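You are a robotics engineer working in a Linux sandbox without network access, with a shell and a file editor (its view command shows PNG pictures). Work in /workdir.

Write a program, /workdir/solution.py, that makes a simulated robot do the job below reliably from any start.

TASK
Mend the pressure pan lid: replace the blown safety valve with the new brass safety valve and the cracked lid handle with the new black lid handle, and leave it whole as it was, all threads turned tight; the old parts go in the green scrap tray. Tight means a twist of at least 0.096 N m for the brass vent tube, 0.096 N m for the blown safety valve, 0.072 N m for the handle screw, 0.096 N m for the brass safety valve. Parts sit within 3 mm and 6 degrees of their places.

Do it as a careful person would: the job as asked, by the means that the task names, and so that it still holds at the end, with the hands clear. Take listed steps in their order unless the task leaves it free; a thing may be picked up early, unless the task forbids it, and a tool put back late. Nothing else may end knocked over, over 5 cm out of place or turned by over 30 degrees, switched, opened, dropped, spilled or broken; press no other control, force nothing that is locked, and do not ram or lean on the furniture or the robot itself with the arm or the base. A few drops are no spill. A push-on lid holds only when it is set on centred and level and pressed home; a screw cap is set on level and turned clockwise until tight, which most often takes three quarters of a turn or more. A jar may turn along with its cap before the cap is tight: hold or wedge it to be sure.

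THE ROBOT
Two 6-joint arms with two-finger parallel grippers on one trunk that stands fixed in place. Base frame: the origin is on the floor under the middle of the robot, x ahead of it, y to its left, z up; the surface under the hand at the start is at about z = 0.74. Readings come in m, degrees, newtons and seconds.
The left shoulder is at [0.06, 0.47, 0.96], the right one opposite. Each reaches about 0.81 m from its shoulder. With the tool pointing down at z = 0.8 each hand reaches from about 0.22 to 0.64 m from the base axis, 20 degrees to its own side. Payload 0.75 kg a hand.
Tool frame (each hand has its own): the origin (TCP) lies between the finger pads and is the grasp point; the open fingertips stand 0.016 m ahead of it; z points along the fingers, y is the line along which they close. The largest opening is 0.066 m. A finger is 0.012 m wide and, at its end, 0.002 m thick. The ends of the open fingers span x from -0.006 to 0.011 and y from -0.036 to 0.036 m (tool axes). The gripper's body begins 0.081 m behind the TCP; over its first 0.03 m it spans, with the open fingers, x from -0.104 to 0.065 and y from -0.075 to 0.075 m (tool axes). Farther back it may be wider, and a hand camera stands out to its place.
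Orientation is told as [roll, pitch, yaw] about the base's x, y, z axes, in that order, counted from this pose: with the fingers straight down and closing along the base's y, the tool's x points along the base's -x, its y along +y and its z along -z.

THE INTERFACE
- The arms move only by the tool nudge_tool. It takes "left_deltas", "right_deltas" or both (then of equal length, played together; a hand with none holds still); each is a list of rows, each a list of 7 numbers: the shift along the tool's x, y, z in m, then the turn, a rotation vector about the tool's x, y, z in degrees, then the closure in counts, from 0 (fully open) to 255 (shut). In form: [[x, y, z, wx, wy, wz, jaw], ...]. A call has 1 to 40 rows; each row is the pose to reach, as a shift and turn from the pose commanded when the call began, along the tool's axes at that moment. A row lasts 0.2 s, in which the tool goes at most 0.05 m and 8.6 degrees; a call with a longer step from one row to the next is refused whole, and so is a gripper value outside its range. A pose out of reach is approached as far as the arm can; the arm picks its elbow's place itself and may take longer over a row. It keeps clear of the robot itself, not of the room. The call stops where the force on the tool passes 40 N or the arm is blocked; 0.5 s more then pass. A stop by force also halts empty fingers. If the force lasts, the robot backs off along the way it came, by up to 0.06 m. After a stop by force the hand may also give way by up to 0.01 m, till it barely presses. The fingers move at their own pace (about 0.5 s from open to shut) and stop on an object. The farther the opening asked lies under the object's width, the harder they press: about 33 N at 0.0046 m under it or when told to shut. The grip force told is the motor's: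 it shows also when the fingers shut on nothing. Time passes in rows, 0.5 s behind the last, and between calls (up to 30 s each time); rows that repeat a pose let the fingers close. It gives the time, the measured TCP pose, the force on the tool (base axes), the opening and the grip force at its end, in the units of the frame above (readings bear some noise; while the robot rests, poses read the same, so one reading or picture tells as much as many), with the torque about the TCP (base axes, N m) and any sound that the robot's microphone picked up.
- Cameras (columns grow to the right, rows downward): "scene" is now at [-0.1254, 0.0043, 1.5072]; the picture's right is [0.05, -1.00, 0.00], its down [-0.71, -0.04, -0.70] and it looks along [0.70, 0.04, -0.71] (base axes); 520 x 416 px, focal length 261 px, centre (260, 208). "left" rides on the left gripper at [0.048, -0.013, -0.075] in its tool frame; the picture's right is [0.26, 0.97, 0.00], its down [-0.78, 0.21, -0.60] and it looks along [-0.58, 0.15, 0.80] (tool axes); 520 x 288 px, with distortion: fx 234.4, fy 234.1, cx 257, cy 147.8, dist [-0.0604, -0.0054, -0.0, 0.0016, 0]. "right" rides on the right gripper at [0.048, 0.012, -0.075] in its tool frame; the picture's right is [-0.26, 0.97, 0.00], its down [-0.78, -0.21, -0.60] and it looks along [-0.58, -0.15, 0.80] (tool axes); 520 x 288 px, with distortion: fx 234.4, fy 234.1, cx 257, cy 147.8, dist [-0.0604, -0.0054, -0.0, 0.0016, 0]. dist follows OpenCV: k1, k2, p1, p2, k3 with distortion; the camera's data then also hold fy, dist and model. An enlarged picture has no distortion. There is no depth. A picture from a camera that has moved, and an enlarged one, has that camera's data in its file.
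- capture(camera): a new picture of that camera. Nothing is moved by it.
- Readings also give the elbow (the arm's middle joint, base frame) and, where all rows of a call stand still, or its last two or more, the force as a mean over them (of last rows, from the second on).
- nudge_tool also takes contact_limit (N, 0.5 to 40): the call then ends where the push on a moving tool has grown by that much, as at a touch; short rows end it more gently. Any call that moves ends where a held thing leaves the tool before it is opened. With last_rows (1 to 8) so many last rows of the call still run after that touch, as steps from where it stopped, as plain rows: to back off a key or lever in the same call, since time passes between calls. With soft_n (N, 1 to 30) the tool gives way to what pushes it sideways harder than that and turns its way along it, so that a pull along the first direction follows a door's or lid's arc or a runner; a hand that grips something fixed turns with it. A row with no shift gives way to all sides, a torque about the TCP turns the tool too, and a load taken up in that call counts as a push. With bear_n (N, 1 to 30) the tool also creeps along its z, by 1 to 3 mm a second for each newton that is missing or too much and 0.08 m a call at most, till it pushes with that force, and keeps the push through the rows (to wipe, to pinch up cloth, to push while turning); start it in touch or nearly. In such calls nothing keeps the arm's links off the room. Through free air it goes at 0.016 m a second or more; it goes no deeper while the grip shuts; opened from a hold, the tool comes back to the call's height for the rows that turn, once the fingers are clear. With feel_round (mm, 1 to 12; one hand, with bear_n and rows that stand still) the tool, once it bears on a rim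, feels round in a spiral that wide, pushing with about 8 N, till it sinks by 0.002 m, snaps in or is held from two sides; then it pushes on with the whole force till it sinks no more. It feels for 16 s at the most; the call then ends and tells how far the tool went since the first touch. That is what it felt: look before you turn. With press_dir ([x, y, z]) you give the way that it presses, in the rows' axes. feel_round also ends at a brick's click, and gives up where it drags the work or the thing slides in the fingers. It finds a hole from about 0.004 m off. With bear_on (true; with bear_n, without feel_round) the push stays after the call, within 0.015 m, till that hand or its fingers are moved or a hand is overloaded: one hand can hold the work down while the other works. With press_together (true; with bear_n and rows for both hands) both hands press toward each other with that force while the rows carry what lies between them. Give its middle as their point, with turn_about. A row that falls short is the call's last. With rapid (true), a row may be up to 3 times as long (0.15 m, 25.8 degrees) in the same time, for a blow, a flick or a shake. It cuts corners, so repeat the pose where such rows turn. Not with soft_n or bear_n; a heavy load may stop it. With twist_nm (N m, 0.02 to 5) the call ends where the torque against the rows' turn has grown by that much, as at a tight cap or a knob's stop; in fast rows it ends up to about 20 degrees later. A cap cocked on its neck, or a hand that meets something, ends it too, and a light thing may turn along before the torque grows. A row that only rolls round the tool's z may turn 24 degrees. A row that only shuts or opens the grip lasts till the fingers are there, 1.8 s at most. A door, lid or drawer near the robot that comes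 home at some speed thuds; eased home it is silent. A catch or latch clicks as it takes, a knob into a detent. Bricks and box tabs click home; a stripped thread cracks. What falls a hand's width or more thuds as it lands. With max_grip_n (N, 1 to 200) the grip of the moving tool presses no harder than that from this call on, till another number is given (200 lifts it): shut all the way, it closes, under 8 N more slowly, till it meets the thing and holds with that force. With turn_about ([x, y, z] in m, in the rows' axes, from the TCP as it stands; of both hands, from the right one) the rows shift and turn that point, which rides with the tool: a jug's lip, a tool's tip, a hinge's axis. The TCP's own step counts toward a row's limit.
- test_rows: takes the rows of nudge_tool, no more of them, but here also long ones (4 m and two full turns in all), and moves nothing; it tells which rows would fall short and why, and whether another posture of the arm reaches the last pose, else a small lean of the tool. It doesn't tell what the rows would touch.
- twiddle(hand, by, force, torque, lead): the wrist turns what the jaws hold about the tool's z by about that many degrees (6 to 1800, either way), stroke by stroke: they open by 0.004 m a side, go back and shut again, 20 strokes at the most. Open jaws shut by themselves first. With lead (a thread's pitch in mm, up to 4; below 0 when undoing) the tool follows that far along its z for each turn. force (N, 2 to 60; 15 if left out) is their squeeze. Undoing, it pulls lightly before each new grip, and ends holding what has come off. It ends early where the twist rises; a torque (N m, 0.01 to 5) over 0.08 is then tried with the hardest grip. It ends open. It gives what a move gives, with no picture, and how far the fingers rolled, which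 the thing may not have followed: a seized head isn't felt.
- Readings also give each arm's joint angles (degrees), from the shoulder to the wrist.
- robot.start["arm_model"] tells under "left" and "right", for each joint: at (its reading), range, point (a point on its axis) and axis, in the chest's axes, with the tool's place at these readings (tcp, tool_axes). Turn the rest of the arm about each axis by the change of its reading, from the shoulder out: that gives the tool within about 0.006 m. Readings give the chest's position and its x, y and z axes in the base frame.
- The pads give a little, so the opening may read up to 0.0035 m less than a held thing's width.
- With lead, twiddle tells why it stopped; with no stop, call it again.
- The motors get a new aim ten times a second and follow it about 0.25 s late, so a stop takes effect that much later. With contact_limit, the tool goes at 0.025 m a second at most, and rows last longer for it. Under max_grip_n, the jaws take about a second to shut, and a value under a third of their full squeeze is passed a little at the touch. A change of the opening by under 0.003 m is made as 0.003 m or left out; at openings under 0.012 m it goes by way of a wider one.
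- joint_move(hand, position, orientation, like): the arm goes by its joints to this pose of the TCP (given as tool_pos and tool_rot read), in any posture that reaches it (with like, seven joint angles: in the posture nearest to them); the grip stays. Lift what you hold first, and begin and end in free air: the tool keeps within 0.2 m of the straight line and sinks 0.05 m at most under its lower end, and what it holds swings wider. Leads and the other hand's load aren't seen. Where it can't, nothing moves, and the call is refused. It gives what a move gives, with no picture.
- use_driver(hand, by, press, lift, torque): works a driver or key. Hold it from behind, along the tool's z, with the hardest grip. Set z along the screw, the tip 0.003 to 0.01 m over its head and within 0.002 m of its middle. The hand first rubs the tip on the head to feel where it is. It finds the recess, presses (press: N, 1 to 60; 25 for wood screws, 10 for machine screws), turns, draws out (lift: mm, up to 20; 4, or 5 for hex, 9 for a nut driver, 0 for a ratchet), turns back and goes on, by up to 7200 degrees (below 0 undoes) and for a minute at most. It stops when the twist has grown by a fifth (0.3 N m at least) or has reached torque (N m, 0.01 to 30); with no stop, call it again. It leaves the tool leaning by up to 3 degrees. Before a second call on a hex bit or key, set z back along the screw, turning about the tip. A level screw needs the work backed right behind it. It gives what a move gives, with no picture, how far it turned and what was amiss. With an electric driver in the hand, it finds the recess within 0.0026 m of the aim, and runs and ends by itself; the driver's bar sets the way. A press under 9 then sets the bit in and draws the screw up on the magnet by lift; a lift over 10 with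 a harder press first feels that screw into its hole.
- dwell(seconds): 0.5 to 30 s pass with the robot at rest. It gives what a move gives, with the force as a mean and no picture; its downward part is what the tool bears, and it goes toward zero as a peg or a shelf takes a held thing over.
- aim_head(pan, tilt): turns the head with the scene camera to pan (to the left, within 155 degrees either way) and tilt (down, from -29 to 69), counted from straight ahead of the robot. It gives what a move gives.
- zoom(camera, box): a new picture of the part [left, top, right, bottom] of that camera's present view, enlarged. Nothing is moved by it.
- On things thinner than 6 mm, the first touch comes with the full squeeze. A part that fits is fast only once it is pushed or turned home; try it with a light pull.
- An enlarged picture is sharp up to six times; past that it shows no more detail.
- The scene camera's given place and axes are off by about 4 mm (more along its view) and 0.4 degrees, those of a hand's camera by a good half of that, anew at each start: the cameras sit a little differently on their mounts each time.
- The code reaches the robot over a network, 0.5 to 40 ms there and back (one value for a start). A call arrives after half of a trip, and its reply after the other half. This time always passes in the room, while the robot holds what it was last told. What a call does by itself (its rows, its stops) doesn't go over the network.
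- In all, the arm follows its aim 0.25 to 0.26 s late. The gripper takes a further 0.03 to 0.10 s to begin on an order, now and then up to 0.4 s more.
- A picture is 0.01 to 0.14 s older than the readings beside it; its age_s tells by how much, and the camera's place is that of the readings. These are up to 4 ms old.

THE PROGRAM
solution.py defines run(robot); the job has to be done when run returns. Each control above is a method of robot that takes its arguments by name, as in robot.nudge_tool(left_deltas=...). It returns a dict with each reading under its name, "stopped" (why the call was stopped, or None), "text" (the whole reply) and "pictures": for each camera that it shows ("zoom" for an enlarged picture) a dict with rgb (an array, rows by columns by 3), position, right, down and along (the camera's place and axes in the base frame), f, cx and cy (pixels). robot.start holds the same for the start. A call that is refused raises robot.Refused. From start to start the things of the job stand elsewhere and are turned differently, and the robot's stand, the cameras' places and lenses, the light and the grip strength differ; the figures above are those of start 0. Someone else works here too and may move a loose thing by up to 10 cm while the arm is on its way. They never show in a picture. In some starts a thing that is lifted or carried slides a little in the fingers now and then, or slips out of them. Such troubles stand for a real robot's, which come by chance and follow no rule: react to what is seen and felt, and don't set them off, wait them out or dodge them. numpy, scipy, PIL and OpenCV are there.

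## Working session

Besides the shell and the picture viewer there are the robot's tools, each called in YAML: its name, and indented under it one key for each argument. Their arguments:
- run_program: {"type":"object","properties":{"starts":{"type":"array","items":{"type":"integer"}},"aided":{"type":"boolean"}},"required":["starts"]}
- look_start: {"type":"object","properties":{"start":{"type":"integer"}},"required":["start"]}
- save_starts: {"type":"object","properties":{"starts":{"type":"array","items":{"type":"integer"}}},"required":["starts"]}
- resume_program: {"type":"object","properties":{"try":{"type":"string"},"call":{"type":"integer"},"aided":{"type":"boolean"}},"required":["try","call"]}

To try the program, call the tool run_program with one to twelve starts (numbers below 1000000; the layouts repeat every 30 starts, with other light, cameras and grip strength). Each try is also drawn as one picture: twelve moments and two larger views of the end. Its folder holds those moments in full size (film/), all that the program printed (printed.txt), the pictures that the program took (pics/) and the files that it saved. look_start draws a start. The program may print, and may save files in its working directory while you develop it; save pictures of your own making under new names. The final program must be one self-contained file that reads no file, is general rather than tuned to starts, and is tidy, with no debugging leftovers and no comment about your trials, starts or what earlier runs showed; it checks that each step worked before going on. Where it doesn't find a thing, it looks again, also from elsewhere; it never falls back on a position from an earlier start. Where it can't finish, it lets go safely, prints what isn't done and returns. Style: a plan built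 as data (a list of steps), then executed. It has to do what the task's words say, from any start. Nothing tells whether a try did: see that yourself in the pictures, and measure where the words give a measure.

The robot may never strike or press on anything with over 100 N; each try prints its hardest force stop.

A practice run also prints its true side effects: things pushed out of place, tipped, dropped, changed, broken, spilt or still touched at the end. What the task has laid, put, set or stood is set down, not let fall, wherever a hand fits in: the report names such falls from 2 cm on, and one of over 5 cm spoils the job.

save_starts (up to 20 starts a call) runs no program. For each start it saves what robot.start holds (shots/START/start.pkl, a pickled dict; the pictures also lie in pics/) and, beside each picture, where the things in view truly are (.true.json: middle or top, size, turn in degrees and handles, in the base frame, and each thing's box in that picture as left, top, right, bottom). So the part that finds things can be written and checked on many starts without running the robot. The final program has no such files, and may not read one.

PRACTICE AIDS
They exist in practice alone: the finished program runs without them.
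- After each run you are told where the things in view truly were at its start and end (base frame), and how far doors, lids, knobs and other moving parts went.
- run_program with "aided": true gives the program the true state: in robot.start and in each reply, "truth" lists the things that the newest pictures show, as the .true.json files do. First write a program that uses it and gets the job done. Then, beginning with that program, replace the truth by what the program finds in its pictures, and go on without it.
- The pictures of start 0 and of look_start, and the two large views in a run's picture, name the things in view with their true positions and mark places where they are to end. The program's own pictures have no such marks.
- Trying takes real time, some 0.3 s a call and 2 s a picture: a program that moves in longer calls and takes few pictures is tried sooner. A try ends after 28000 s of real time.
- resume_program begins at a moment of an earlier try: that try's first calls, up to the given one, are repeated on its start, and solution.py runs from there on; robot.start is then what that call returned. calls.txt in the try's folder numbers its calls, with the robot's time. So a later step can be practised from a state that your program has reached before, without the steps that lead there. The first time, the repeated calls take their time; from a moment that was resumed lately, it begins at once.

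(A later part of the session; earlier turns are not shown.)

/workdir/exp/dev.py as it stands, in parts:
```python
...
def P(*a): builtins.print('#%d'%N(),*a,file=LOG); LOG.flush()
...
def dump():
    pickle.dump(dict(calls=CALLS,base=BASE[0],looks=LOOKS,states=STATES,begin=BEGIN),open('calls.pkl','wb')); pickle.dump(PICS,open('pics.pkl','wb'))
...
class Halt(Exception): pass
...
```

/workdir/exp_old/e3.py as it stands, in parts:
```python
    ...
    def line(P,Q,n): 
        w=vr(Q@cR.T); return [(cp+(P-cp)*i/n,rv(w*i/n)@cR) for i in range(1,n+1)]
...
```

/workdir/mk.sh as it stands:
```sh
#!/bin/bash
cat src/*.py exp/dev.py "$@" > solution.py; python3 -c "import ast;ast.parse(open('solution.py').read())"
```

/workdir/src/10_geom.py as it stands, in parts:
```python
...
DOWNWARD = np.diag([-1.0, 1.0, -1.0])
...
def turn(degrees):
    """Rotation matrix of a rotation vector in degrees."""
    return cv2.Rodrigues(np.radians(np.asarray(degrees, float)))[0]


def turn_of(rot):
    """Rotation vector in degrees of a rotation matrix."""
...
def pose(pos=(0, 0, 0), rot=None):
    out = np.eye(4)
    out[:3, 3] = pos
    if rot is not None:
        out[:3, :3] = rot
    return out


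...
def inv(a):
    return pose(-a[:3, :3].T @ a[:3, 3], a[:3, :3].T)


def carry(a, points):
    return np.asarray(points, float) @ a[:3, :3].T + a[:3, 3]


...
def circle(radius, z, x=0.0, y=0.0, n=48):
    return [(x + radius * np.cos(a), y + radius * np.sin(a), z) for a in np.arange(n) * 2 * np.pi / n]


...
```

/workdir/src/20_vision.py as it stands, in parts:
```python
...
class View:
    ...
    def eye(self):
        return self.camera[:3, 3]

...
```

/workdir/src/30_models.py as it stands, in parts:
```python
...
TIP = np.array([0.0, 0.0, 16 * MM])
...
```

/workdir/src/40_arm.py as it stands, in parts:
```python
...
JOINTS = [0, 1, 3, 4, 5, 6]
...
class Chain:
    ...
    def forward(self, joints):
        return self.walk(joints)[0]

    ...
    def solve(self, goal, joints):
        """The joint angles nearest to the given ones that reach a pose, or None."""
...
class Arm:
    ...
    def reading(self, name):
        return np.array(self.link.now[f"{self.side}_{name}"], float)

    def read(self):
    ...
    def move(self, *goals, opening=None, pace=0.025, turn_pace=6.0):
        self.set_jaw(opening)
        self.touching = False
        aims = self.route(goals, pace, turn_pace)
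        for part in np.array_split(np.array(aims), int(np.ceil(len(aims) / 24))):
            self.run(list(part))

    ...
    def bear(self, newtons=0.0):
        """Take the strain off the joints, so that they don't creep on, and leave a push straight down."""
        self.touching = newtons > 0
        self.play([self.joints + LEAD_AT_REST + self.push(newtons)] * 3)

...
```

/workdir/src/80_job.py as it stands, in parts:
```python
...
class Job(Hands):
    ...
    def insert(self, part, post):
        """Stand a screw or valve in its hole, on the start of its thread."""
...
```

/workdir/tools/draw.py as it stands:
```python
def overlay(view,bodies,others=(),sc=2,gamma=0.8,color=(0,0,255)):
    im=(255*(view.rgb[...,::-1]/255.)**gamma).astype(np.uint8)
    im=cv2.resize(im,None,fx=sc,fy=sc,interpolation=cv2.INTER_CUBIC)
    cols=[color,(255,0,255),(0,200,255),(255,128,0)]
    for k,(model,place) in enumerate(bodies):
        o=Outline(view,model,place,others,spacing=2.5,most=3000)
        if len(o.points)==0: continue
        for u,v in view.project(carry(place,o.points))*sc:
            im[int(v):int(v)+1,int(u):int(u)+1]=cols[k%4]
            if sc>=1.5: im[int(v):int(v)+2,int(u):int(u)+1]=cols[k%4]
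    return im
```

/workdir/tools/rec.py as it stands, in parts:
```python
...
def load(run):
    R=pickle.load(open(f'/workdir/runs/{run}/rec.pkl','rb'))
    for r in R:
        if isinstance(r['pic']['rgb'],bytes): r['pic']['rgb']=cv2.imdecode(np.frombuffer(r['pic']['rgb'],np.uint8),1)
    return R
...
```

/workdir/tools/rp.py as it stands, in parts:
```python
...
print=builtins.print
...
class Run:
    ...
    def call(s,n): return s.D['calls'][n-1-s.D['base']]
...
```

```bash
cd /workdir && cat > /tmp/a.py <<'E'
import sys; sys.path.insert(0,'/workdir/tools')
from rp import *
np.set_printoptions(precision=2,suppress=True)
for name,a,b in (('024_start1',472,480),('024_start0',279,287),('024_start0',301,308),('024_start0',396,405),('024_start0',77,87)):
  R=Run(name); print(name); job=R.job; arm=job.left; prev=None
  for n in range(a,b):
    c=R.call(n); r=c['reply']
    if c['control']!='nudge_tool': 
        job.link.now=r if 'left_tool_pos' in r else job.link.now; arm.read(); prev=(arm.joints,carry(arm.told,TIP)); continue
    job.link.now=r; arm.read(); row=np.array(c['args']['left_deltas'])[-1]
    T=arm.chain.forward(arm.joints)@pose(row[:3],turn(row[3:6])); dq=arm.chain.solve(T,arm.joints)-arm.joints
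    if prev: print(n,'dcmd',dq,'dq',arm.joints-prev[0],'dtip',(carry(arm.told,TIP)-prev[1])*1e3)
    prev=(arm.joints,carry(arm.told,TIP))
E
python3 /tmp/a.py
```

```text
024_start1
473 dcmd [ 0.03 -0.05  0.    0.27 -0.58 -0.5 ] dq [-48.38   4.95  50.13   9.17 -56.48 -13.17] dtip [ 137.69  280.88 -270.61]
474 dcmd [-0.04 -0.08 -0.01 -0.36  0.25  0.43] dq [ 0.03  0.02 -0.04 -0.54  0.05  0.92] dtip [ 0.1   1.1  -0.11]
475 dcmd [-0.01  0.   -0.04  0.12  0.17 -0.36] dq [-0.01 -0.03  0.07  0.05  0.72 -0.52] dtip [-3.11  0.31  0.  ]
476 dcmd [-0.02  0.    0.16  0.09 -0.66 -0.07] dq [-0.05  0.02 -0.03  0.61 -0.58 -0.41] dtip [ 2.25 -1.43  0.11]
477 dcmd [-0.04 -0.08 -0.03 -0.4  -0.04  0.36] dq [-0.05  0.03 -0.03 -0.12 -0.21  0.12] dtip [ 1.06  0.52 -0.1 ]
478 dcmd [-0.04  1.95 -0.1   0.08 -0.04 -0.08] dq [-0.07  0.44 -0.19 -0.27  0.   -0.09] dtip [ 0.24  1.06 -2.21]
479 dcmd [-0.07  0.49 -0.2  -0.27  0.01 -0.09] dq [ 0.13  0.01 -0.01 -0.34 -0.21  0.26] dtip [ 0.66 -0.04 -0.11]
024_start0
280 dcmd [-0.01  1.88 -0.03  0.1  -0.8  -0.01] dq [ 0.02  0.97 -0.    0.09 -1.02 -0.02] dtip [ 0.39 -1.23 -8.3 ]
281 dcmd [-0.01 -0.86 -0.08 -0.2  -0.34 -0.02] dq [ 0.01  0.04 -0.01 -0.   -0.03 -0.09] dtip [ 0.  -0.1 -0.3]
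282 dcmd [ 0.   -0.01  0.07 -0.11 -0.11 -0.09] dq [ 0.01  0.02 -0.08  0.    0.06  0.01] dtip [ 0.1 -0.2  0.2]
283 dcmd [ 0.07 -0.01  0.13 -0.13 -0.07  0.01] dq [-0.03 -0.04  0.04  0.02 -0.35 -0.04] dtip [ 0.96 -0.78  0.2 ]
284 dcmd [-0.02 -0.15 -0.04 -0.07  0.23 -0.04] dq [ 0. -0.  0. -0. -0.  0.] dtip [0. 0. 0.]
285 dcmd [ 0.03  0.12 -0.05 -0.07  0.24  0.  ] dq [-0.03  0.02  0.04 -0.26 -0.04 -0.01] dtip [ 0.74  0.84 -0.3 ]
286 dcmd [-0.03  1.24 -0.06 -0.09 -0.12 -0.01] dq [ 0.02  0.49  0.12 -0.14  0.16  0.1 ] dtip [-1.62  2.28 -4.7 ]
024_start0
302 dcmd [-0.02  0.02  0.18  0.34 -0.66 -0.5 ] dq [ -39.59    2.69   48.32   -0.65  -50.5  -133.2 ] dtip [  46.26  268.37 -236.2 ]
303 dcmd [ 0.02 -0.04 -0.15 -0.28  0.36  0.04] dq [-0.03 -0.05  0.05 -0.34 -0.07  0.33] dtip [0.23 0.95 0.1 ]
304 dcmd [-0.02 -0.03  0.08  0.27  0.12 -0.27] dq [-0.01 -0.   -0.05  0.23  0.43 -0.59] dtip [-1.31 -0.22  0.2 ]
305 dcmd [ 0.   -0.02  0.06 -0.1  -0.24  0.27] dq [-0.   -0.02 -0.    0.01  0.02  0.09] dtip [-0.  -0.   0.1]
306 dcmd [-0.01 -0.1   0.02  0.   -0.26  0.18] dq [ 0.   -0.03  0.05 -0.04 -0.31  0.54] dtip [ 0.88 -0.11 -0.  ]
307 dcmd [ 0.01  2.21 -0.08 -0.05  0.08  0.1 ] dq [-0.05  1.48 -0.02  0.11 -0.15 -0.22] dtip [-3.96  0.85 -8.09]
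024_start0
397 dcmd [ 0.01 -0.89 -0.03  0.29  0.29 -0.27] dq [ 0.03  0.07 -0.11  0.6   0.28 -0.38] dtip [-0.89 -1.71 -0.1 ]
398 dcmd [ 0.02  0.1   0.18 -0.32 -0.58  0.22] dq [-0.01 -0.04  0.05 -0.02 -0.11 -0.1 ] dtip [0.23 0.1  0.1 ]
399 dcmd [-0.01 -0.15  0.02 -0.27 -0.29  0.19] dq [ 0.02 -0.05  0.02 -0.33 -0.24  0.14] dtip [1.09 0.55 0.3 ]
400 dcmd [-0.01  0.02  0.05  0.04 -0.08 -0.1 ] dq [-0.04  0.   -0.03  0.11 -0.08 -0.12] dtip [ 0.53 -0.13  0.1 ]
401 dcmd [-0.03 -0.08  0.05  0.1   0.29 -0.1 ] dq [-0.04  0.05 -0.09  0.    0.05 -0.04] dtip [0.4 0.2 0. ]
402 dcmd [-0.02  0.12 -0.13  0.2   0.15 -0.04] dq [-0.01 -0.    0.01 -0.   -0.   -0.01] dtip [0.  0.1 0. ]
403 dcmd [-0.03  1.58 -0.04 -0.11 -0.11 -0.  ] dq [-0.03  0.61  0.02  0.18 -0.35 -0.35] dtip [-1.09 -0.02 -4.7 ]
404 dcmd [-0.03  0.31  0.02  0.18 -0.35 -0.35] dq [-0.04  0.06 -0.02  0.13 -0.06 -0.13] dtip [ 0.1  -0.13 -0.4 ]
024_start0
79 dcmd [-0.05  1.56  0.1   0.31 -0.82 -0.1 ] dq [  -5.07   23.8     5.94   12.44  -37.06 -109.09] dtip [  61.51  -63.6  -218.45]
80 dcmd [-0.   -0.87 -0.09 -0.31 -0.16 -0.07] dq [ 0.01  0.02 -0.02 -0.   -0.    0.01] dtip [ 0.  -0.1 -0.1]
81 dcmd [ 0.01 -0.   -0.05 -0.17 -0.13  0.01] dq [-0.01  0.04 -0.11 -0.34 -0.14 -0.18] dtip [1.49 0.02 0.09]
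82 dcmd [ 0.02 -0.01  0.03  0.19  0.39 -0.1 ] dq [ 0.03 -0.08  0.06 -0.02  0.38  0.05] dtip [-1.38  0.87  0.29]
83 dcmd [ 0.03  0.05  0.16  0.09 -0.33  0.05] dq [-0.    0.01 -0.05 -0.01  0.03  0.01] dtip [ 0.1 -0.1  0.1]
84 dcmd [ 0.01 -0.16  0.08  0.09 -0.28  0.01] dq [-0.02  0.03  0.02  0.21 -0.73 -0.16] dtip [ 1.72 -1.95  0.03]
85 dcmd [ 0.01  1.14 -0.1   0.02 -0.11 -0.1 ] dq [-0.02  0.09 -0.08  0.11 -0.05 -0.1 ] dtip [ 0.3  -0.43 -0.29]
86 dcmd [-0.02  0.05 -0.08  0.11 -0.05 -0.1 ] dq [ 0.16  0.25  0.01  0.14 -0.32 -0.07] dtip [-1.01 -1.43 -2.09]
```

```bash
cd /workdir && cat > /tmp/a.py <<'E'
import sys; sys.path.insert(0,'/workdir/tools')
from rp import *
np.set_printoptions(precision=2,suppress=True)
def leads(name):
  R=Run(name); job=R.job; arm=job.left; cmd=arm.chain.forward(arm.aim); out={}; q=arm.joints
  for n,c in enumerate(R.D['calls'],1):
    r=c['reply']
    if c['control']!='nudge_tool' or 'left_deltas' not in c['args']: continue
    job.link.now=r; arm.read(); row=np.array(c['args']['left_deltas'])[-1]
    cmd=cmd@pose(row[:3],turn(row[3:6]))
    if r['stopped']: cmd=arm.told
    qc=arm.chain.solve(cmd,arm.joints)
    out[n]=(qc,arm.joints,np.array(r['left_joint angles'])[JOINTS],np.array(r['left_torque']),len(c['args']['left_deltas']))
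  return out
if __name__=='__main__':
  for name,a,b in (('024_start1',467,480),('024_start0',275,288),('024_start0',1,30)):
    L=leads(name); print(name)
    for n in range(a,b):
      if n in L: qc,q,qr,T,k=L[n]; print(n,k,'cmd',qc[3:],'q',q[3:],'read',qr[3:],'lead',qc-q)
E
python3 /tmp/a.py
```

```text
024_start1
467 3 cmd [ 6.51 44.87 49.44] q [ 8.38 44.48 48.07] read [ 8.4 44.4 48.2] lead [ 0.42  0.39 -0.83 -1.87  0.39  1.38]
468 3 cmd [ 6.68 42.09 49.22] q [ 8.23 42.26 47.94] read [ 8.2 42.3 47.9] lead [ 0.34  0.22  0.11 -1.55 -0.17  1.28]
469 3 cmd [ 7.15 41.53 49.06] q [ 8.47 41.04 47.99] read [ 8.5 41.1 48. ] lead [ 0.2   0.29 -0.19 -1.32  0.49  1.07]
470 3 cmd [ 7.44 41.97 48.83] q [ 8.61 41.38 48.07] read [ 8.7 41.4 48. ] lead [ 0.15 -0.31 -0.25 -1.17  0.59  0.76]
473 3 cmd [ 7.67 41.38 48.36] q [ 9.2  40.87 47.13] read [ 9.2 40.9 47.1] lead [ 0.18 -0.34 -0.25 -1.53  0.51  1.23]
474 3 cmd [ 7.32 41.63 48.79] q [ 8.67 40.93 48.05] read [ 8.7 40.9 48. ] lead [ 0.11 -0.43 -0.23 -1.34  0.71  0.73]
475 3 cmd [ 7.45 41.8  48.42] q [ 8.72 41.65 47.53] read [ 8.8 41.7 47.5] lead [ 0.11 -0.4  -0.34 -1.27  0.15  0.89]
476 3 cmd [ 7.52 41.14 48.37] q [ 9.32 41.07 47.12] read [ 9.2 41.1 47.2] lead [ 0.14 -0.42 -0.15 -1.81  0.07  1.26]
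477 3 cmd [ 7.12 41.1  48.73] q [ 9.2  40.86 47.24] read [ 9.2 40.9 47.2] lead [ 0.16 -0.53 -0.16 -2.09  0.25  1.49]
478 5 cmd [ 7.21 41.05 48.64] q [ 8.94 40.86 47.15] read [ 8.9 40.8 47.2] lead [ 0.15  0.96 -0.04 -1.73  0.19  1.49]
479 4 cmd [ 6.94 41.06 48.54] q [ 8.6  40.65 47.41] read [ 8.6 40.7 47.4] lead [-0.05  1.45 -0.23 -1.66  0.41  1.13]
024_start0
275 3 cmd [ -0.76  62.76 -59.19] q [ -0.62  62.87 -59.24] read [ -0.6  62.9 -59.2] lead [-0.1  -0.59  0.64 -0.14 -0.11  0.05]
276 3 cmd [ -0.49  63.   -59.15] q [ -0.61  62.93 -59.26] read [ -0.6  62.9 -59.2] lead [-0.13 -0.46  0.51  0.12  0.07  0.11]
277 3 cmd [ -0.2   62.61 -59.16] q [ -0.35  62.9  -59.2 ] read [ -0.4  62.9 -59.2] lead [-0.14 -0.33  0.53  0.15 -0.29  0.03]
278 3 cmd [ -0.12  62.45 -59.1 ] q [ -0.35  62.88 -59.08] read [ -0.4  62.9 -59. ] lead [-0.11 -0.3   0.41  0.23 -0.43 -0.02]
279 3 cmd [ -0.22  62.29 -59.  ] q [ -0.35  62.89 -59.09] read [ -0.4  62.9 -59. ] lead [-0.08 -0.33  0.45  0.13 -0.59  0.09]
280 6 cmd [ -0.12  61.46 -59.01] q [ -0.26  61.87 -59.11] read [ -0.3  61.9 -59.1] lead [-0.12  0.56  0.48  0.14 -0.41  0.09]
281 3 cmd [ -0.32  61.12 -59.03] q [ -0.26  61.84 -59.2 ] read [ -0.2  61.9 -59.2] lead [-0.14 -0.35  0.42 -0.06 -0.72  0.17]
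282 3 cmd [ -0.43  61.01 -59.12] q [ -0.26  61.9  -59.19] read [ -0.2  61.9 -59.2] lead [-0.14 -0.38  0.57 -0.17 -0.89  0.07]
283 3 cmd [ -0.57  60.94 -59.11] q [ -0.24  61.55 -59.23] read [ -0.2  61.5 -59.2] lead [-0.04 -0.34  0.66 -0.33 -0.61  0.13]
284 3 cmd [ -0.63  61.18 -59.15] q [ -0.24  61.55 -59.23] read [ -0.3  61.5 -59.2] lead [-0.06 -0.49  0.62 -0.39 -0.37  0.08]
285 3 cmd [ -0.7   61.41 -59.15] q [ -0.49  61.51 -59.24] read [ -0.5  61.5 -59.2] lead [ 0.   -0.39  0.53 -0.21 -0.1   0.09]
286 4 cmd [ -0.79  61.29 -59.16] q [ -0.63  61.67 -59.15] read [ -0.6  61.7 -59.2] lead [-0.04  0.37  0.35 -0.16 -0.39 -0.01]
287 2 cmd [ -0.79  61.29 -59.16] q [ -0.6   61.54 -59.18] read [ -0.6  61.5 -59.2] lead [-0.03  0.35  0.37 -0.19 -0.25  0.03]
024_start0
1 2 cmd [-0.07 89.31 51.16] q [-0.07 89.31 51.16] read [ 0.  89.3 51.2] lead [-0.01  0.07  0.04 -0.   -0.    0.  ]
3 2 cmd [-0.07 89.31 51.16] q [-0.01 89.22 51.13] read [ 0.  89.3 51.2] lead [ 0.03  0.09  0.01 -0.06  0.09  0.03]
11 13 cmd [-0.08 88.47 20.53] q [ 0.39 87.74 20.7 ] read [ 0.4 87.8 20.7] lead [ 0.04 -0.36 -0.28 -0.47  0.73 -0.17]
12 12 cmd [ -0.7   94.81 -20.06] q [  0.6   94.38 -21.07] read [  0.6  94.4 -21.1] lead [ 1.13 -0.58 -0.04 -1.3   0.43  1.01]
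28 15 cmd [-1.27 52.69  0.71] q [ 0.13 52.75 -0.32] read [ 0.1 52.7 -0.3] lead [ 0.14  0.64  0.1  -1.39 -0.05  1.02]
```

```bash
cd /workdir && cp /tmp/a.py /tmp/ld.py && cat > /tmp/a.py <<'E'
import sys; sys.path.insert(0,'/tmp')
from ld import *
rows=[]
for s in (0,1,2,5,7,11):
  L=leads(f'024_start{s}'); ns=sorted(L); R=[]
  for a,b,c in zip(ns,ns[1:],ns[2:]):
    d1=L[b][0]-L[a][0]; d2=L[c][0]-L[b][0]
    if c-a==2 and np.abs(d2[:3]).max()<0.25 and np.abs(d2[3:]).max()<1.5 and np.abs(d1[3:]).max()<1.5 and L[c][4]==3 and np.abs(d1[1])<1.0:
      R.append((d2,L[c][1]-L[b][1],d1,L[b][1]-L[a][1]))
  R=np.array(R); rows.append(R); print('start',s,len(R))
  for j in (3,4,5):
    A=np.c_[R[:,0,j],R[:,2,j],R[:,3,j]]; k=np.linalg.lstsq(A,R[:,1,j],rcond=None)[0]
    print('  q',j,k,'rms cmd %.2f dq %.2f res %.2f'%(R[:,0,j].std(),R[:,1,j].std(),(A@k-R[:,1,j]).std()))
R=np.vstack(rows); im=np.full((500,1500,3),255,np.uint8)
for j in (3,4,5):
  o=(j-3)*500+250; cv2.line(im,(o-250,500),(o+250,0),(200,200,200)); cv2.line(im,(o,0),(o,500),(200,200,200)); cv2.line(im,(o-250,250),(o+250,250),(200,200,200))
  for r in R: cv2.circle(im,(int(o+r[0,j]*200),int(250-r[1,j]*200)),2,(0,0,255) if r[0,j]*r[2,j]>0 else (255,0,0),-1)
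cv2.imwrite('/workdir/view/a.png',im)
E
python3 /tmp/a.py
```

```text
start 0 65
  q 3 [ 0.43  0.4  -0.2 ] rms cmd 0.16 dq 0.15 res 0.12
  q 4 [ 0.36  0.42 -0.11] rms cmd 0.23 dq 0.23 res 0.19
  q 5 [ 0.27  0.43 -0.23] rms cmd 0.17 dq 0.16 res 0.13
start 1 100
  q 3 [ 0.39  0.32 -0.19] rms cmd 0.19 dq 0.18 res 0.14
  q 4 [ 0.45  0.4  -0.17] rms cmd 0.24 dq 0.26 res 0.20
  q 5 [ 0.69  0.23 -0.13] rms cmd 0.18 dq 0.21 res 0.16
start 2 92
  q 3 [ 0.44  0.68 -0.4 ] rms cmd 0.16 dq 0.20 res 0.14
  q 4 [ 0.42  0.4  -0.13] rms cmd 0.20 dq 0.23 res 0.19
  q 5 [ 0.62  0.57 -0.34] rms cmd 0.20 dq 0.26 res 0.17
start 5 85
  q 3 [ 0.6   0.33 -0.14] rms cmd 0.21 dq 0.24 res 0.18
  q 4 [ 0.51  0.54 -0.35] rms cmd 0.20 dq 0.27 res 0.19
  q 5 [ 0.43  0.31 -0.27] rms cmd 0.21 dq 0.21 res 0.16
start 7 57
  q 3 [ 0.56  0.26 -0.14] rms cmd 0.15 dq 0.16 res 0.12
  q 4 [ 0.61  0.59 -0.22] rms cmd 0.23 dq 0.33 res 0.23
  q 5 [ 0.33  0.31 -0.09] rms cmd 0.20 dq 0.17 res 0.15
start 11 92
  q 3 [ 0.68  0.38 -0.32] rms cmd 0.20 dq 0.24 res 0.17
  q 4 [ 0.55  0.51 -0.25] rms cmd 0.26 dq 0.32 res 0.24
  q 5 [ 0.88  0.36 -0.3 ] rms cmd 0.22 dq 0.32 res 0.20
```

View /workdir/view/a.png

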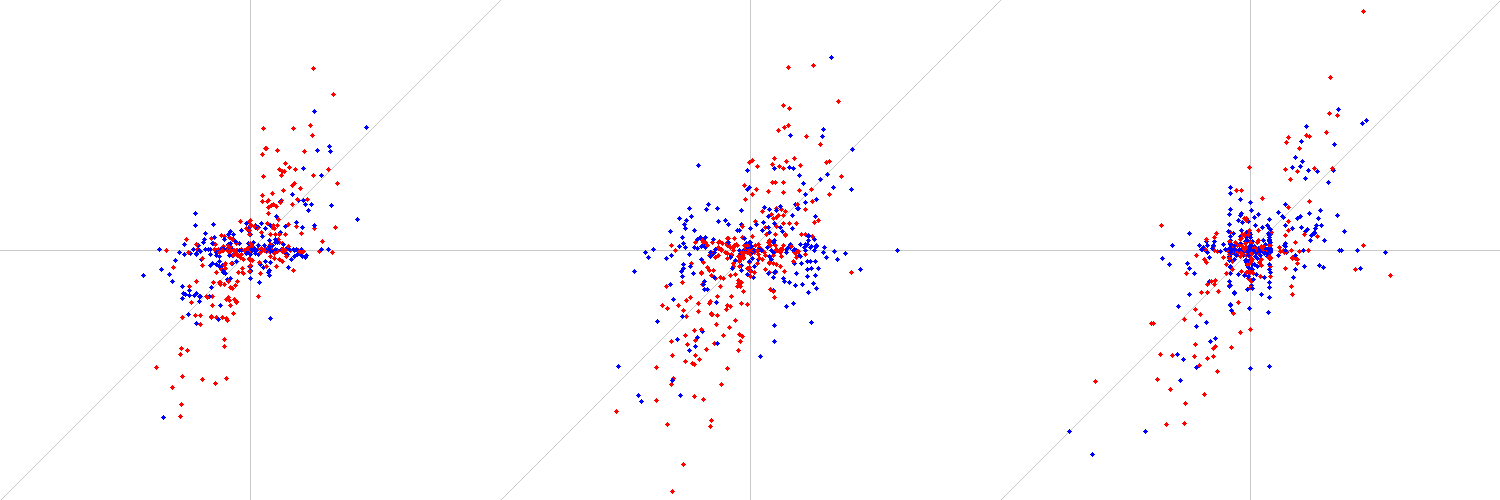

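```bash
cd /workdir && cat > /tmp/a.py <<'E'
import sys; sys.path.insert(0,'/tmp')
from ld import *
im=np.full((900,1500,3),255,np.uint8)
for k,s in enumerate((0,5)):
  L=leads(f'024_start{s}'); ns=sorted(L)
  for j in range(6):
    y0=75+150*j; cv2.line(im,(0,y0),(1500,y0),(200,200,200)); cv2.line(im,(0,y0-40),(1500,y0-40),(235,235,235));cv2.line(im,(0,y0+40),(1500,y0+40),(235,235,235))
    for i,n in enumerate(ns):
      cv2.circle(im,(k*750+int(i*2.1),int(y0-40*(L[n][0]-L[n][1])[j])),2,(0,0,255) if L[n][4]>8 else (255,0,0),-1)
      cv2.circle(im,(k*750+int(i*2.1),int(y0+60-0.6*L[n][1][j])),1,(0,160,0),-1)
cv2.imwrite('/workdir/view/a.png',im)
E
python3 /tmp/a.py
```

```text
(no output)
```

View /workdir/view/a.png

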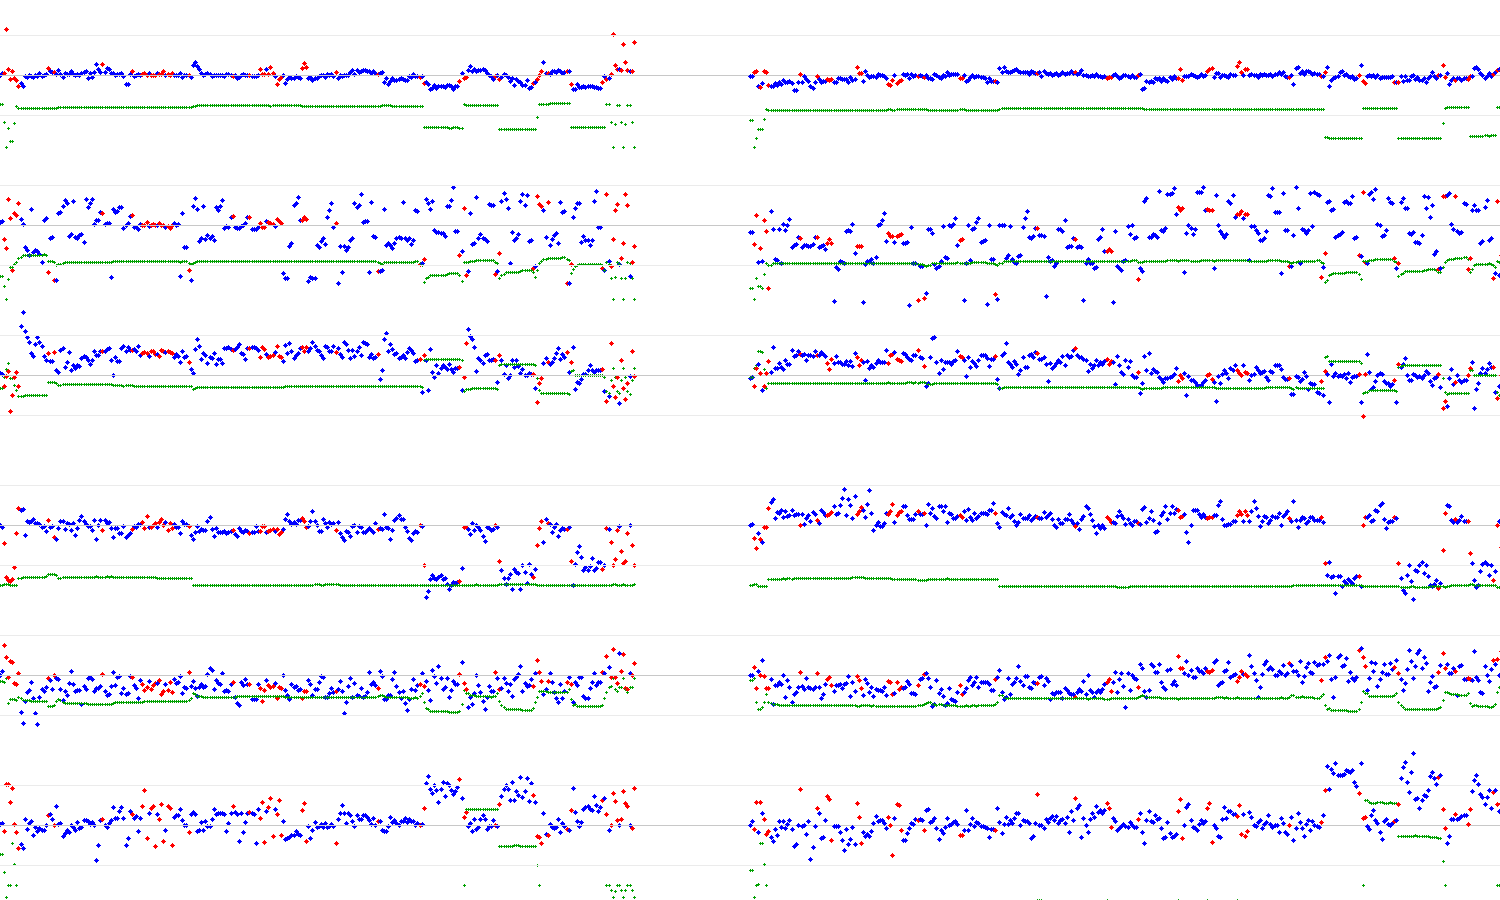

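```bash
cd /workdir && cat > exp/e1.py <<'E'
def extra(job):
    arm=job.left; rng=np.random.default_rng(0); OUT=[]
    goal=pose((0.39,0.12,0.90),turn((0,0,-90))@DOWNWARD); arm.move(goal); arm.bear()
    cmd=arm.aim.copy(); base=cmd.copy()
    def go(aims,tag):
        nonlocal cmd
        back=inv(arm.chain.forward(cmd)); rows=[]
        for a in aims: T=back@arm.chain.forward(a); rows.append([float(x) for x in (*T[:3,3],*turn_of(T[:3,:3]),0)])
        r=job.link.call('nudge_tool',left_deltas=rows); cmd=aims[-1].copy()
        OUT.append((tag,cmd-base,arm.joints-base,arm.reading('joint angles')[JOINTS]-base,arm.force))
    e=np.eye(6)
    for tag in ('plain','roll','roll2','slow','back'):
        x=np.zeros(6)
        for k in range(36):
            old=x.copy(); x[3:5]=0.8*x[3:5]+rng.normal(0,0.22,2); t=base+x
            if tag=='plain': go([t]*3,tag)
            if tag=='roll': go([t+6*e[5],t,t],tag)
            if tag=='roll2': go([t+2*e[5],t-2*e[5],t,t],tag)
            if tag=='slow': go([base+old+(x-old)*s for s in (.2,.4,.6,.8,1,1)],tag)
            if tag=='back': go([t-0.8*(e[3]+e[4]),t-0.4*(e[3]+e[4]),t,t],tag)
    for tag in ('ramp4','ramp3','ramp1','ramp2','ramp0'):
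        j=int(tag[-1])
        for v in list(np.arange(0,1.5,0.1))+list(np.arange(1.5,-0.01,-0.1)): go([base+v*e[j]]*2,tag)
    pickle.dump(OUT,open('out.pkl','wb')); raise Halt()
E
./mk.sh exp/e1.py
```

```text
(no output)
```

run_program:
  starts: [1]
  aided: true

```text
start 1: the program ran to its end; ended at 387 s after 337 calls; force stops 0; side effects: none; picture: runs/025_start1/film.png
truly, at the start (base frame, m): pressure pan lid middle [0.484, 0.082, 0.76], turned -119.0 degrees; black lid handle middle [0.471, 0.443, 0.773], turned 7.0 degrees; steel hand guard middle [0.441, 0.005, 0.801], turned -119.0 degrees; small whistle weight middle [0.489, 0.092, 0.802], turned -119.0 degrees; cracked lid handle middle [0.419, -0.034, 0.769], turned -119.0 degrees; scrap tray top [0.469, -0.243, 0.744], turned -87.0 degrees; green scrap tray middle [0.469, -0.243, 0.755], turned -87.0 degrees; cross screwdriver middle [0.486, 0.317, 0.759], turned 7.0 degrees
truly, at the end (base frame, m): pressure pan lid middle [0.484, 0.082, 0.76], turned -119.0 degrees; black lid handle middle [0.471, 0.443, 0.773], turned 7.0 degrees; steel hand guard middle [0.441, 0.005, 0.801], turned -119.0 degrees; small whistle weight middle [0.489, 0.092, 0.802], turned -119.0 degrees; cracked lid handle middle [0.419, -0.034, 0.769], turned -119.0 degrees; scrap tray top [0.469, -0.243, 0.744], turned -87.0 degrees; cross screwdriver middle [0.486, 0.317, 0.759], turned 7.0 degrees; repair tray middle [0.479, 0.379, 0.76], turned -83.0 degrees; green scrap tray middle [0.469, -0.243, 0.755], turned -87.0 degrees; pan lid leaflet middle [0.825, 0.055, 0.873], turned -89.0 degrees
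halted; real 277
```

```bash
cd /workdir && cat > /tmp/a.py <<'E'
import pickle,numpy as np,cv2
np.set_printoptions(precision=2,suppress=True,linewidth=200)
O=pickle.load(open('/workdir/runs/025_start1/out.pkl','rb'))
im=np.full((400,1500,3),255,np.uint8)
for tag in ('plain','roll','roll2','slow','back'):
    R=np.array([(o[1],o[2],o[3]) for o in O if o[0]==tag]); print(tag,'err sd',(R[:,1]-R[:,0]).std(0),'read',(R[:,2]-R[:,0]).std(0),'mean',(R[:,1]-R[:,0]).mean(0))
for k,tag in enumerate(('ramp0','ramp1','ramp2','ramp3','ramp4')):
    j=int(tag[-1]); R=np.array([(o[1],o[2],o[3]) for o in O if o[0]==tag])
    for jj,col in enumerate(((0,160,0),(0,0,255),(255,0,0),(200,0,200),(0,160,200))):
        pts=np.c_[k*300+30+R[:,0,j]*150,300-(R[:,1,jj]-R[0,1,jj])*150].astype(np.int32); cv2.polylines(im,[pts],False,col,2 if jj==j else 1)
    cv2.line(im,(k*300+30,300),(k*300+255,75),(200,200,200))
cv2.imwrite('/workdir/view/a.png',im)
E
python3 /tmp/a.py
```

```text
plain err sd [0.02 0.05 0.05 0.16 0.17 0.1 ] read [0.   0.05 0.05 0.17 0.16 0.08] mean [-0.02  0.13 -0.02  0.14 -0.28 -0.24]
roll err sd [0.02 0.04 0.11 0.13 0.17 0.19] read [0.   0.05 0.1  0.11 0.17 0.19] mean [-0.01  0.02  0.08  0.14 -0.38  0.14]
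roll2 err sd [0.02 0.03 0.09 0.07 0.15 0.15] read [0.05 0.   0.08 0.09 0.16 0.14] mean [ 0.01 -0.01  0.12  0.11 -0.36 -0.26]
slow err sd [0.01 0.04 0.1  0.2  0.21 0.09] read [0.05 0.   0.07 0.21 0.19 0.1 ] mean [ 0.02 -0.02  0.14  0.07 -0.4  -0.06]
back err sd [0.02 0.04 0.07 0.15 0.2  0.11] read [0.03 0.   0.06 0.15 0.2  0.11] mean [ 0.03 -0.04  0.17 -0.07 -0.64 -0.03]
```

View /workdir/view/a.png

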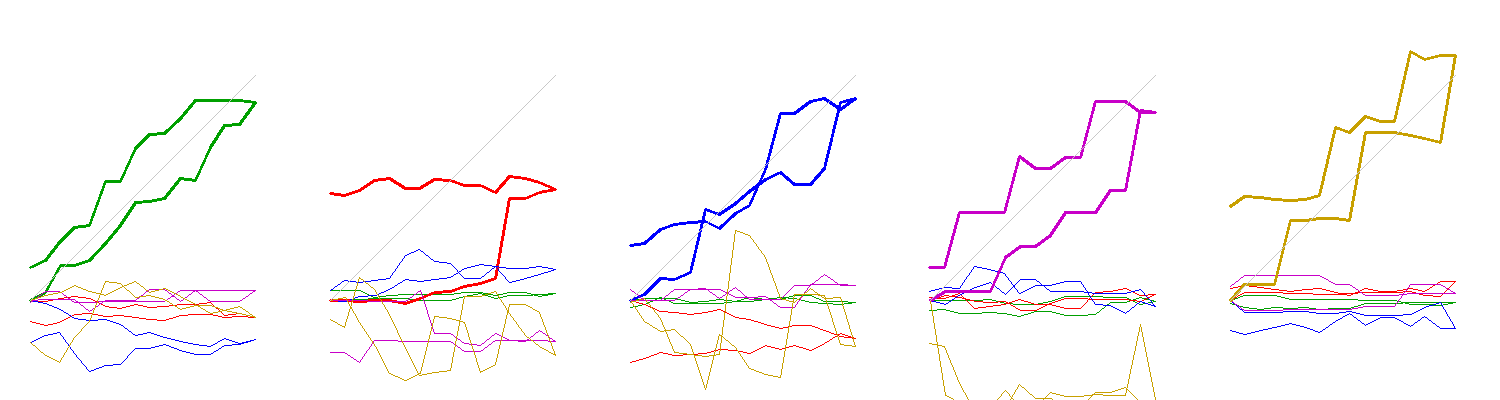

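```bash
cd /workdir && cat > exp/e1.py <<'E'
def extra(job):
    arm=job.left; rng=np.random.default_rng(0); OUT=[]
    goal=pose((0.39,0.12,0.90),turn((0,0,-90))@DOWNWARD); arm.move(goal); arm.bear()
    cmd=arm.aim.copy(); base=cmd.copy()
    def note(tag): OUT.append((tag,cmd-base,arm.joints-base,arm.reading('joint angles')[JOINTS]-base,arm.force,job.link.now['t'],_time.time()))
    def go(aims,tag):
        nonlocal cmd
        back=inv(arm.chain.forward(cmd)); rows=[]
        for a in aims: T=back@arm.chain.forward(a); rows.append([float(x) for x in (*T[:3,3],*turn_of(T[:3,:3]),0)])
        r=job.link.call('nudge_tool',left_deltas=rows); cmd=aims[-1].copy(); note(tag)
    def jm(q,tag):
        nonlocal cmd
        T=arm.chain.forward(q); rot=Rotation.from_matrix(T[:3,:3]@DOWNWARD).as_euler('xyz',degrees=True)
        r=job.link.call('joint_move',hand='left',position=[float(x) for x in T[:3,3]],orientation=[float(x) for x in rot],like=[float(x) for x in np.insert(q,2,0)])
        if not any(o[0]==tag for o in OUT): P(r['text'][:300])
        cmd=q.copy(); note(tag)
    e=np.eye(6)
    for tag in ('flush','joint'):
        x=np.zeros(6)
        for k in range(30):
            old=x.copy(); x[3:5]=0.8*x[3:5]+rng.normal(0,0.22,2); t=base+x
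            if tag=='flush': go([t+2*s*e[5] for s in (1,-1,1,-1,1,-1,1,-1,0,0)],tag)
            if tag=='joint': jm(t,tag)
    for tag in ('ramp4','ramp3','ramp1','ramp2'):
        j=int(tag[-1]); top=2.4 if j==1 else 1.2
        for v in list(np.arange(0,top,top/12))+list(np.arange(top,-0.01,-top/12)): jm(base+v*e[j],tag)
    pickle.dump(OUT,open('out.pkl','wb')); raise Halt()
E
./mk.sh exp/e1.py
```

```text
(no output)
```

run_program:
  starts: [1]
  aided: true

```text
start 1: the program ran to its end; ended at 175 s after 162 calls; force stops 0; side effects: none; picture: runs/026_start1/film.png
truly, at the start (base frame, m): pressure pan lid middle [0.484, 0.082, 0.76], turned -119.0 degrees; black lid handle middle [0.471, 0.443, 0.773], turned 7.0 degrees; steel hand guard middle [0.441, 0.005, 0.801], turned -119.0 degrees; small whistle weight middle [0.489, 0.092, 0.802], turned -119.0 degrees; cracked lid handle middle [0.419, -0.034, 0.769], turned -119.0 degrees; scrap tray top [0.469, -0.243, 0.744], turned -87.0 degrees; green scrap tray middle [0.469, -0.243, 0.755], turned -87.0 degrees; cross screwdriver middle [0.486, 0.317, 0.759], turned 7.0 degrees
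truly, at the end (base frame, m): pressure pan lid middle [0.484, 0.082, 0.76], turned -119.0 degrees; black lid handle middle [0.471, 0.443, 0.773], turned 7.0 degrees; steel hand guard middle [0.441, 0.005, 0.801], turned -119.0 degrees; small whistle weight middle [0.489, 0.092, 0.802], turned -119.0 degrees; cracked lid handle middle [0.419, -0.034, 0.769], turned -119.0 degrees; scrap tray top [0.469, -0.243, 0.744], turned -87.0 degrees; cross screwdriver middle [0.486, 0.317, 0.759], turned 7.0 degrees; repair tray middle [0.479, 0.379, 0.76], turned -83.0 degrees; green scrap tray middle [0.469, -0.243, 0.755], turned -87.0 degrees; pan lid leaflet middle [0.825, 0.055, 0.873], turned -89.0 degrees
halted; real 125
```

```bash
cd /workdir && cut -c1-200 runs/026_start1/log.txt | head -12; cat > /tmp/a.py <<'E'
import pickle,numpy as np,cv2
np.set_printoptions(precision=2,suppress=True,linewidth=200)
O=pickle.load(open('/workdir/runs/026_start1/out.pkl','rb'))
im=np.full((400,1500,3),255,np.uint8)
for tag in ('flush','joint'):
    R=np.array([(o[1],o[2],o[3]) for o in O if o[0]==tag]); T=np.array([o[5:] for o in O if o[0]==tag]); print(tag,'err sd',(R[:,1]-R[:,0]).std(0),'read',(R[:,2]-R[:,0]).std(0),'mean',(R[:,1]-R[:,0]).mean(0),np.diff(T,axis=0).mean(0))
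for k,tag in enumerate(('ramp1','ramp2','ramp3','ramp4')):
    j=int(tag[-1]); R=np.array([(o[1],o[2],o[3]) for o in O if o[0]==tag]); sc=110 if j==1 else 220
    for jj,col in enumerate(((0,160,0),(0,0,255),(255,0,0),(200,0,200),(0,160,200))):
        pts=np.c_[k*350+30+R[:,0,j]*sc,320-(R[:,1,jj]-R[0,1,jj])*sc].astype(np.int32); cv2.polylines(im,[pts],False,col,2 if jj==j else 1)
    cv2.line(im,(k*350+30,320),(k*350+294,56),(200,200,200))
cv2.imwrite('/workdir/view/a.png',im)
E
python3 /tmp/a.py
```

```text
#2     bear 0 xyz [389.1 119.3 883.8] F [ 1.9 -2.5 -0.3]
#33 t: 81.4
left_tool_pos: [0.3886, 0.1199, 0.899]
left_tool_rot: [-0.4, -0.1, -90.3]
left_wrist_force: [1.7, -0.9, 2.8]
left_torque: [0.07, 0.15, -0.03]
left_opening: 0.066
left_grip_force: 0.0
left_joint angles: [46.7, 28.8, 0.0, 79.8, 0.3, 71.7, -43.7]
left_elbow: [0.1951, 0.3272, 1.194]
right_tool_p
#63 t: 103.3
flush err sd [0.02 0.06 0.06 0.09 0.13 0.2 ] read [0.   0.06 0.04 0.09 0.14 0.21] mean [-0.03  0.13 -0.08  0.2  -0.1  -0.35] [2.53 1.75]
joint err sd [0.02 0.08 0.08 0.19 0.16 0.07] read [0.   0.08 0.08 0.2  0.16 0.05] mean [-0.    0.51  0.3   0.08  0.05 -0.03] [0.73 0.55]
```

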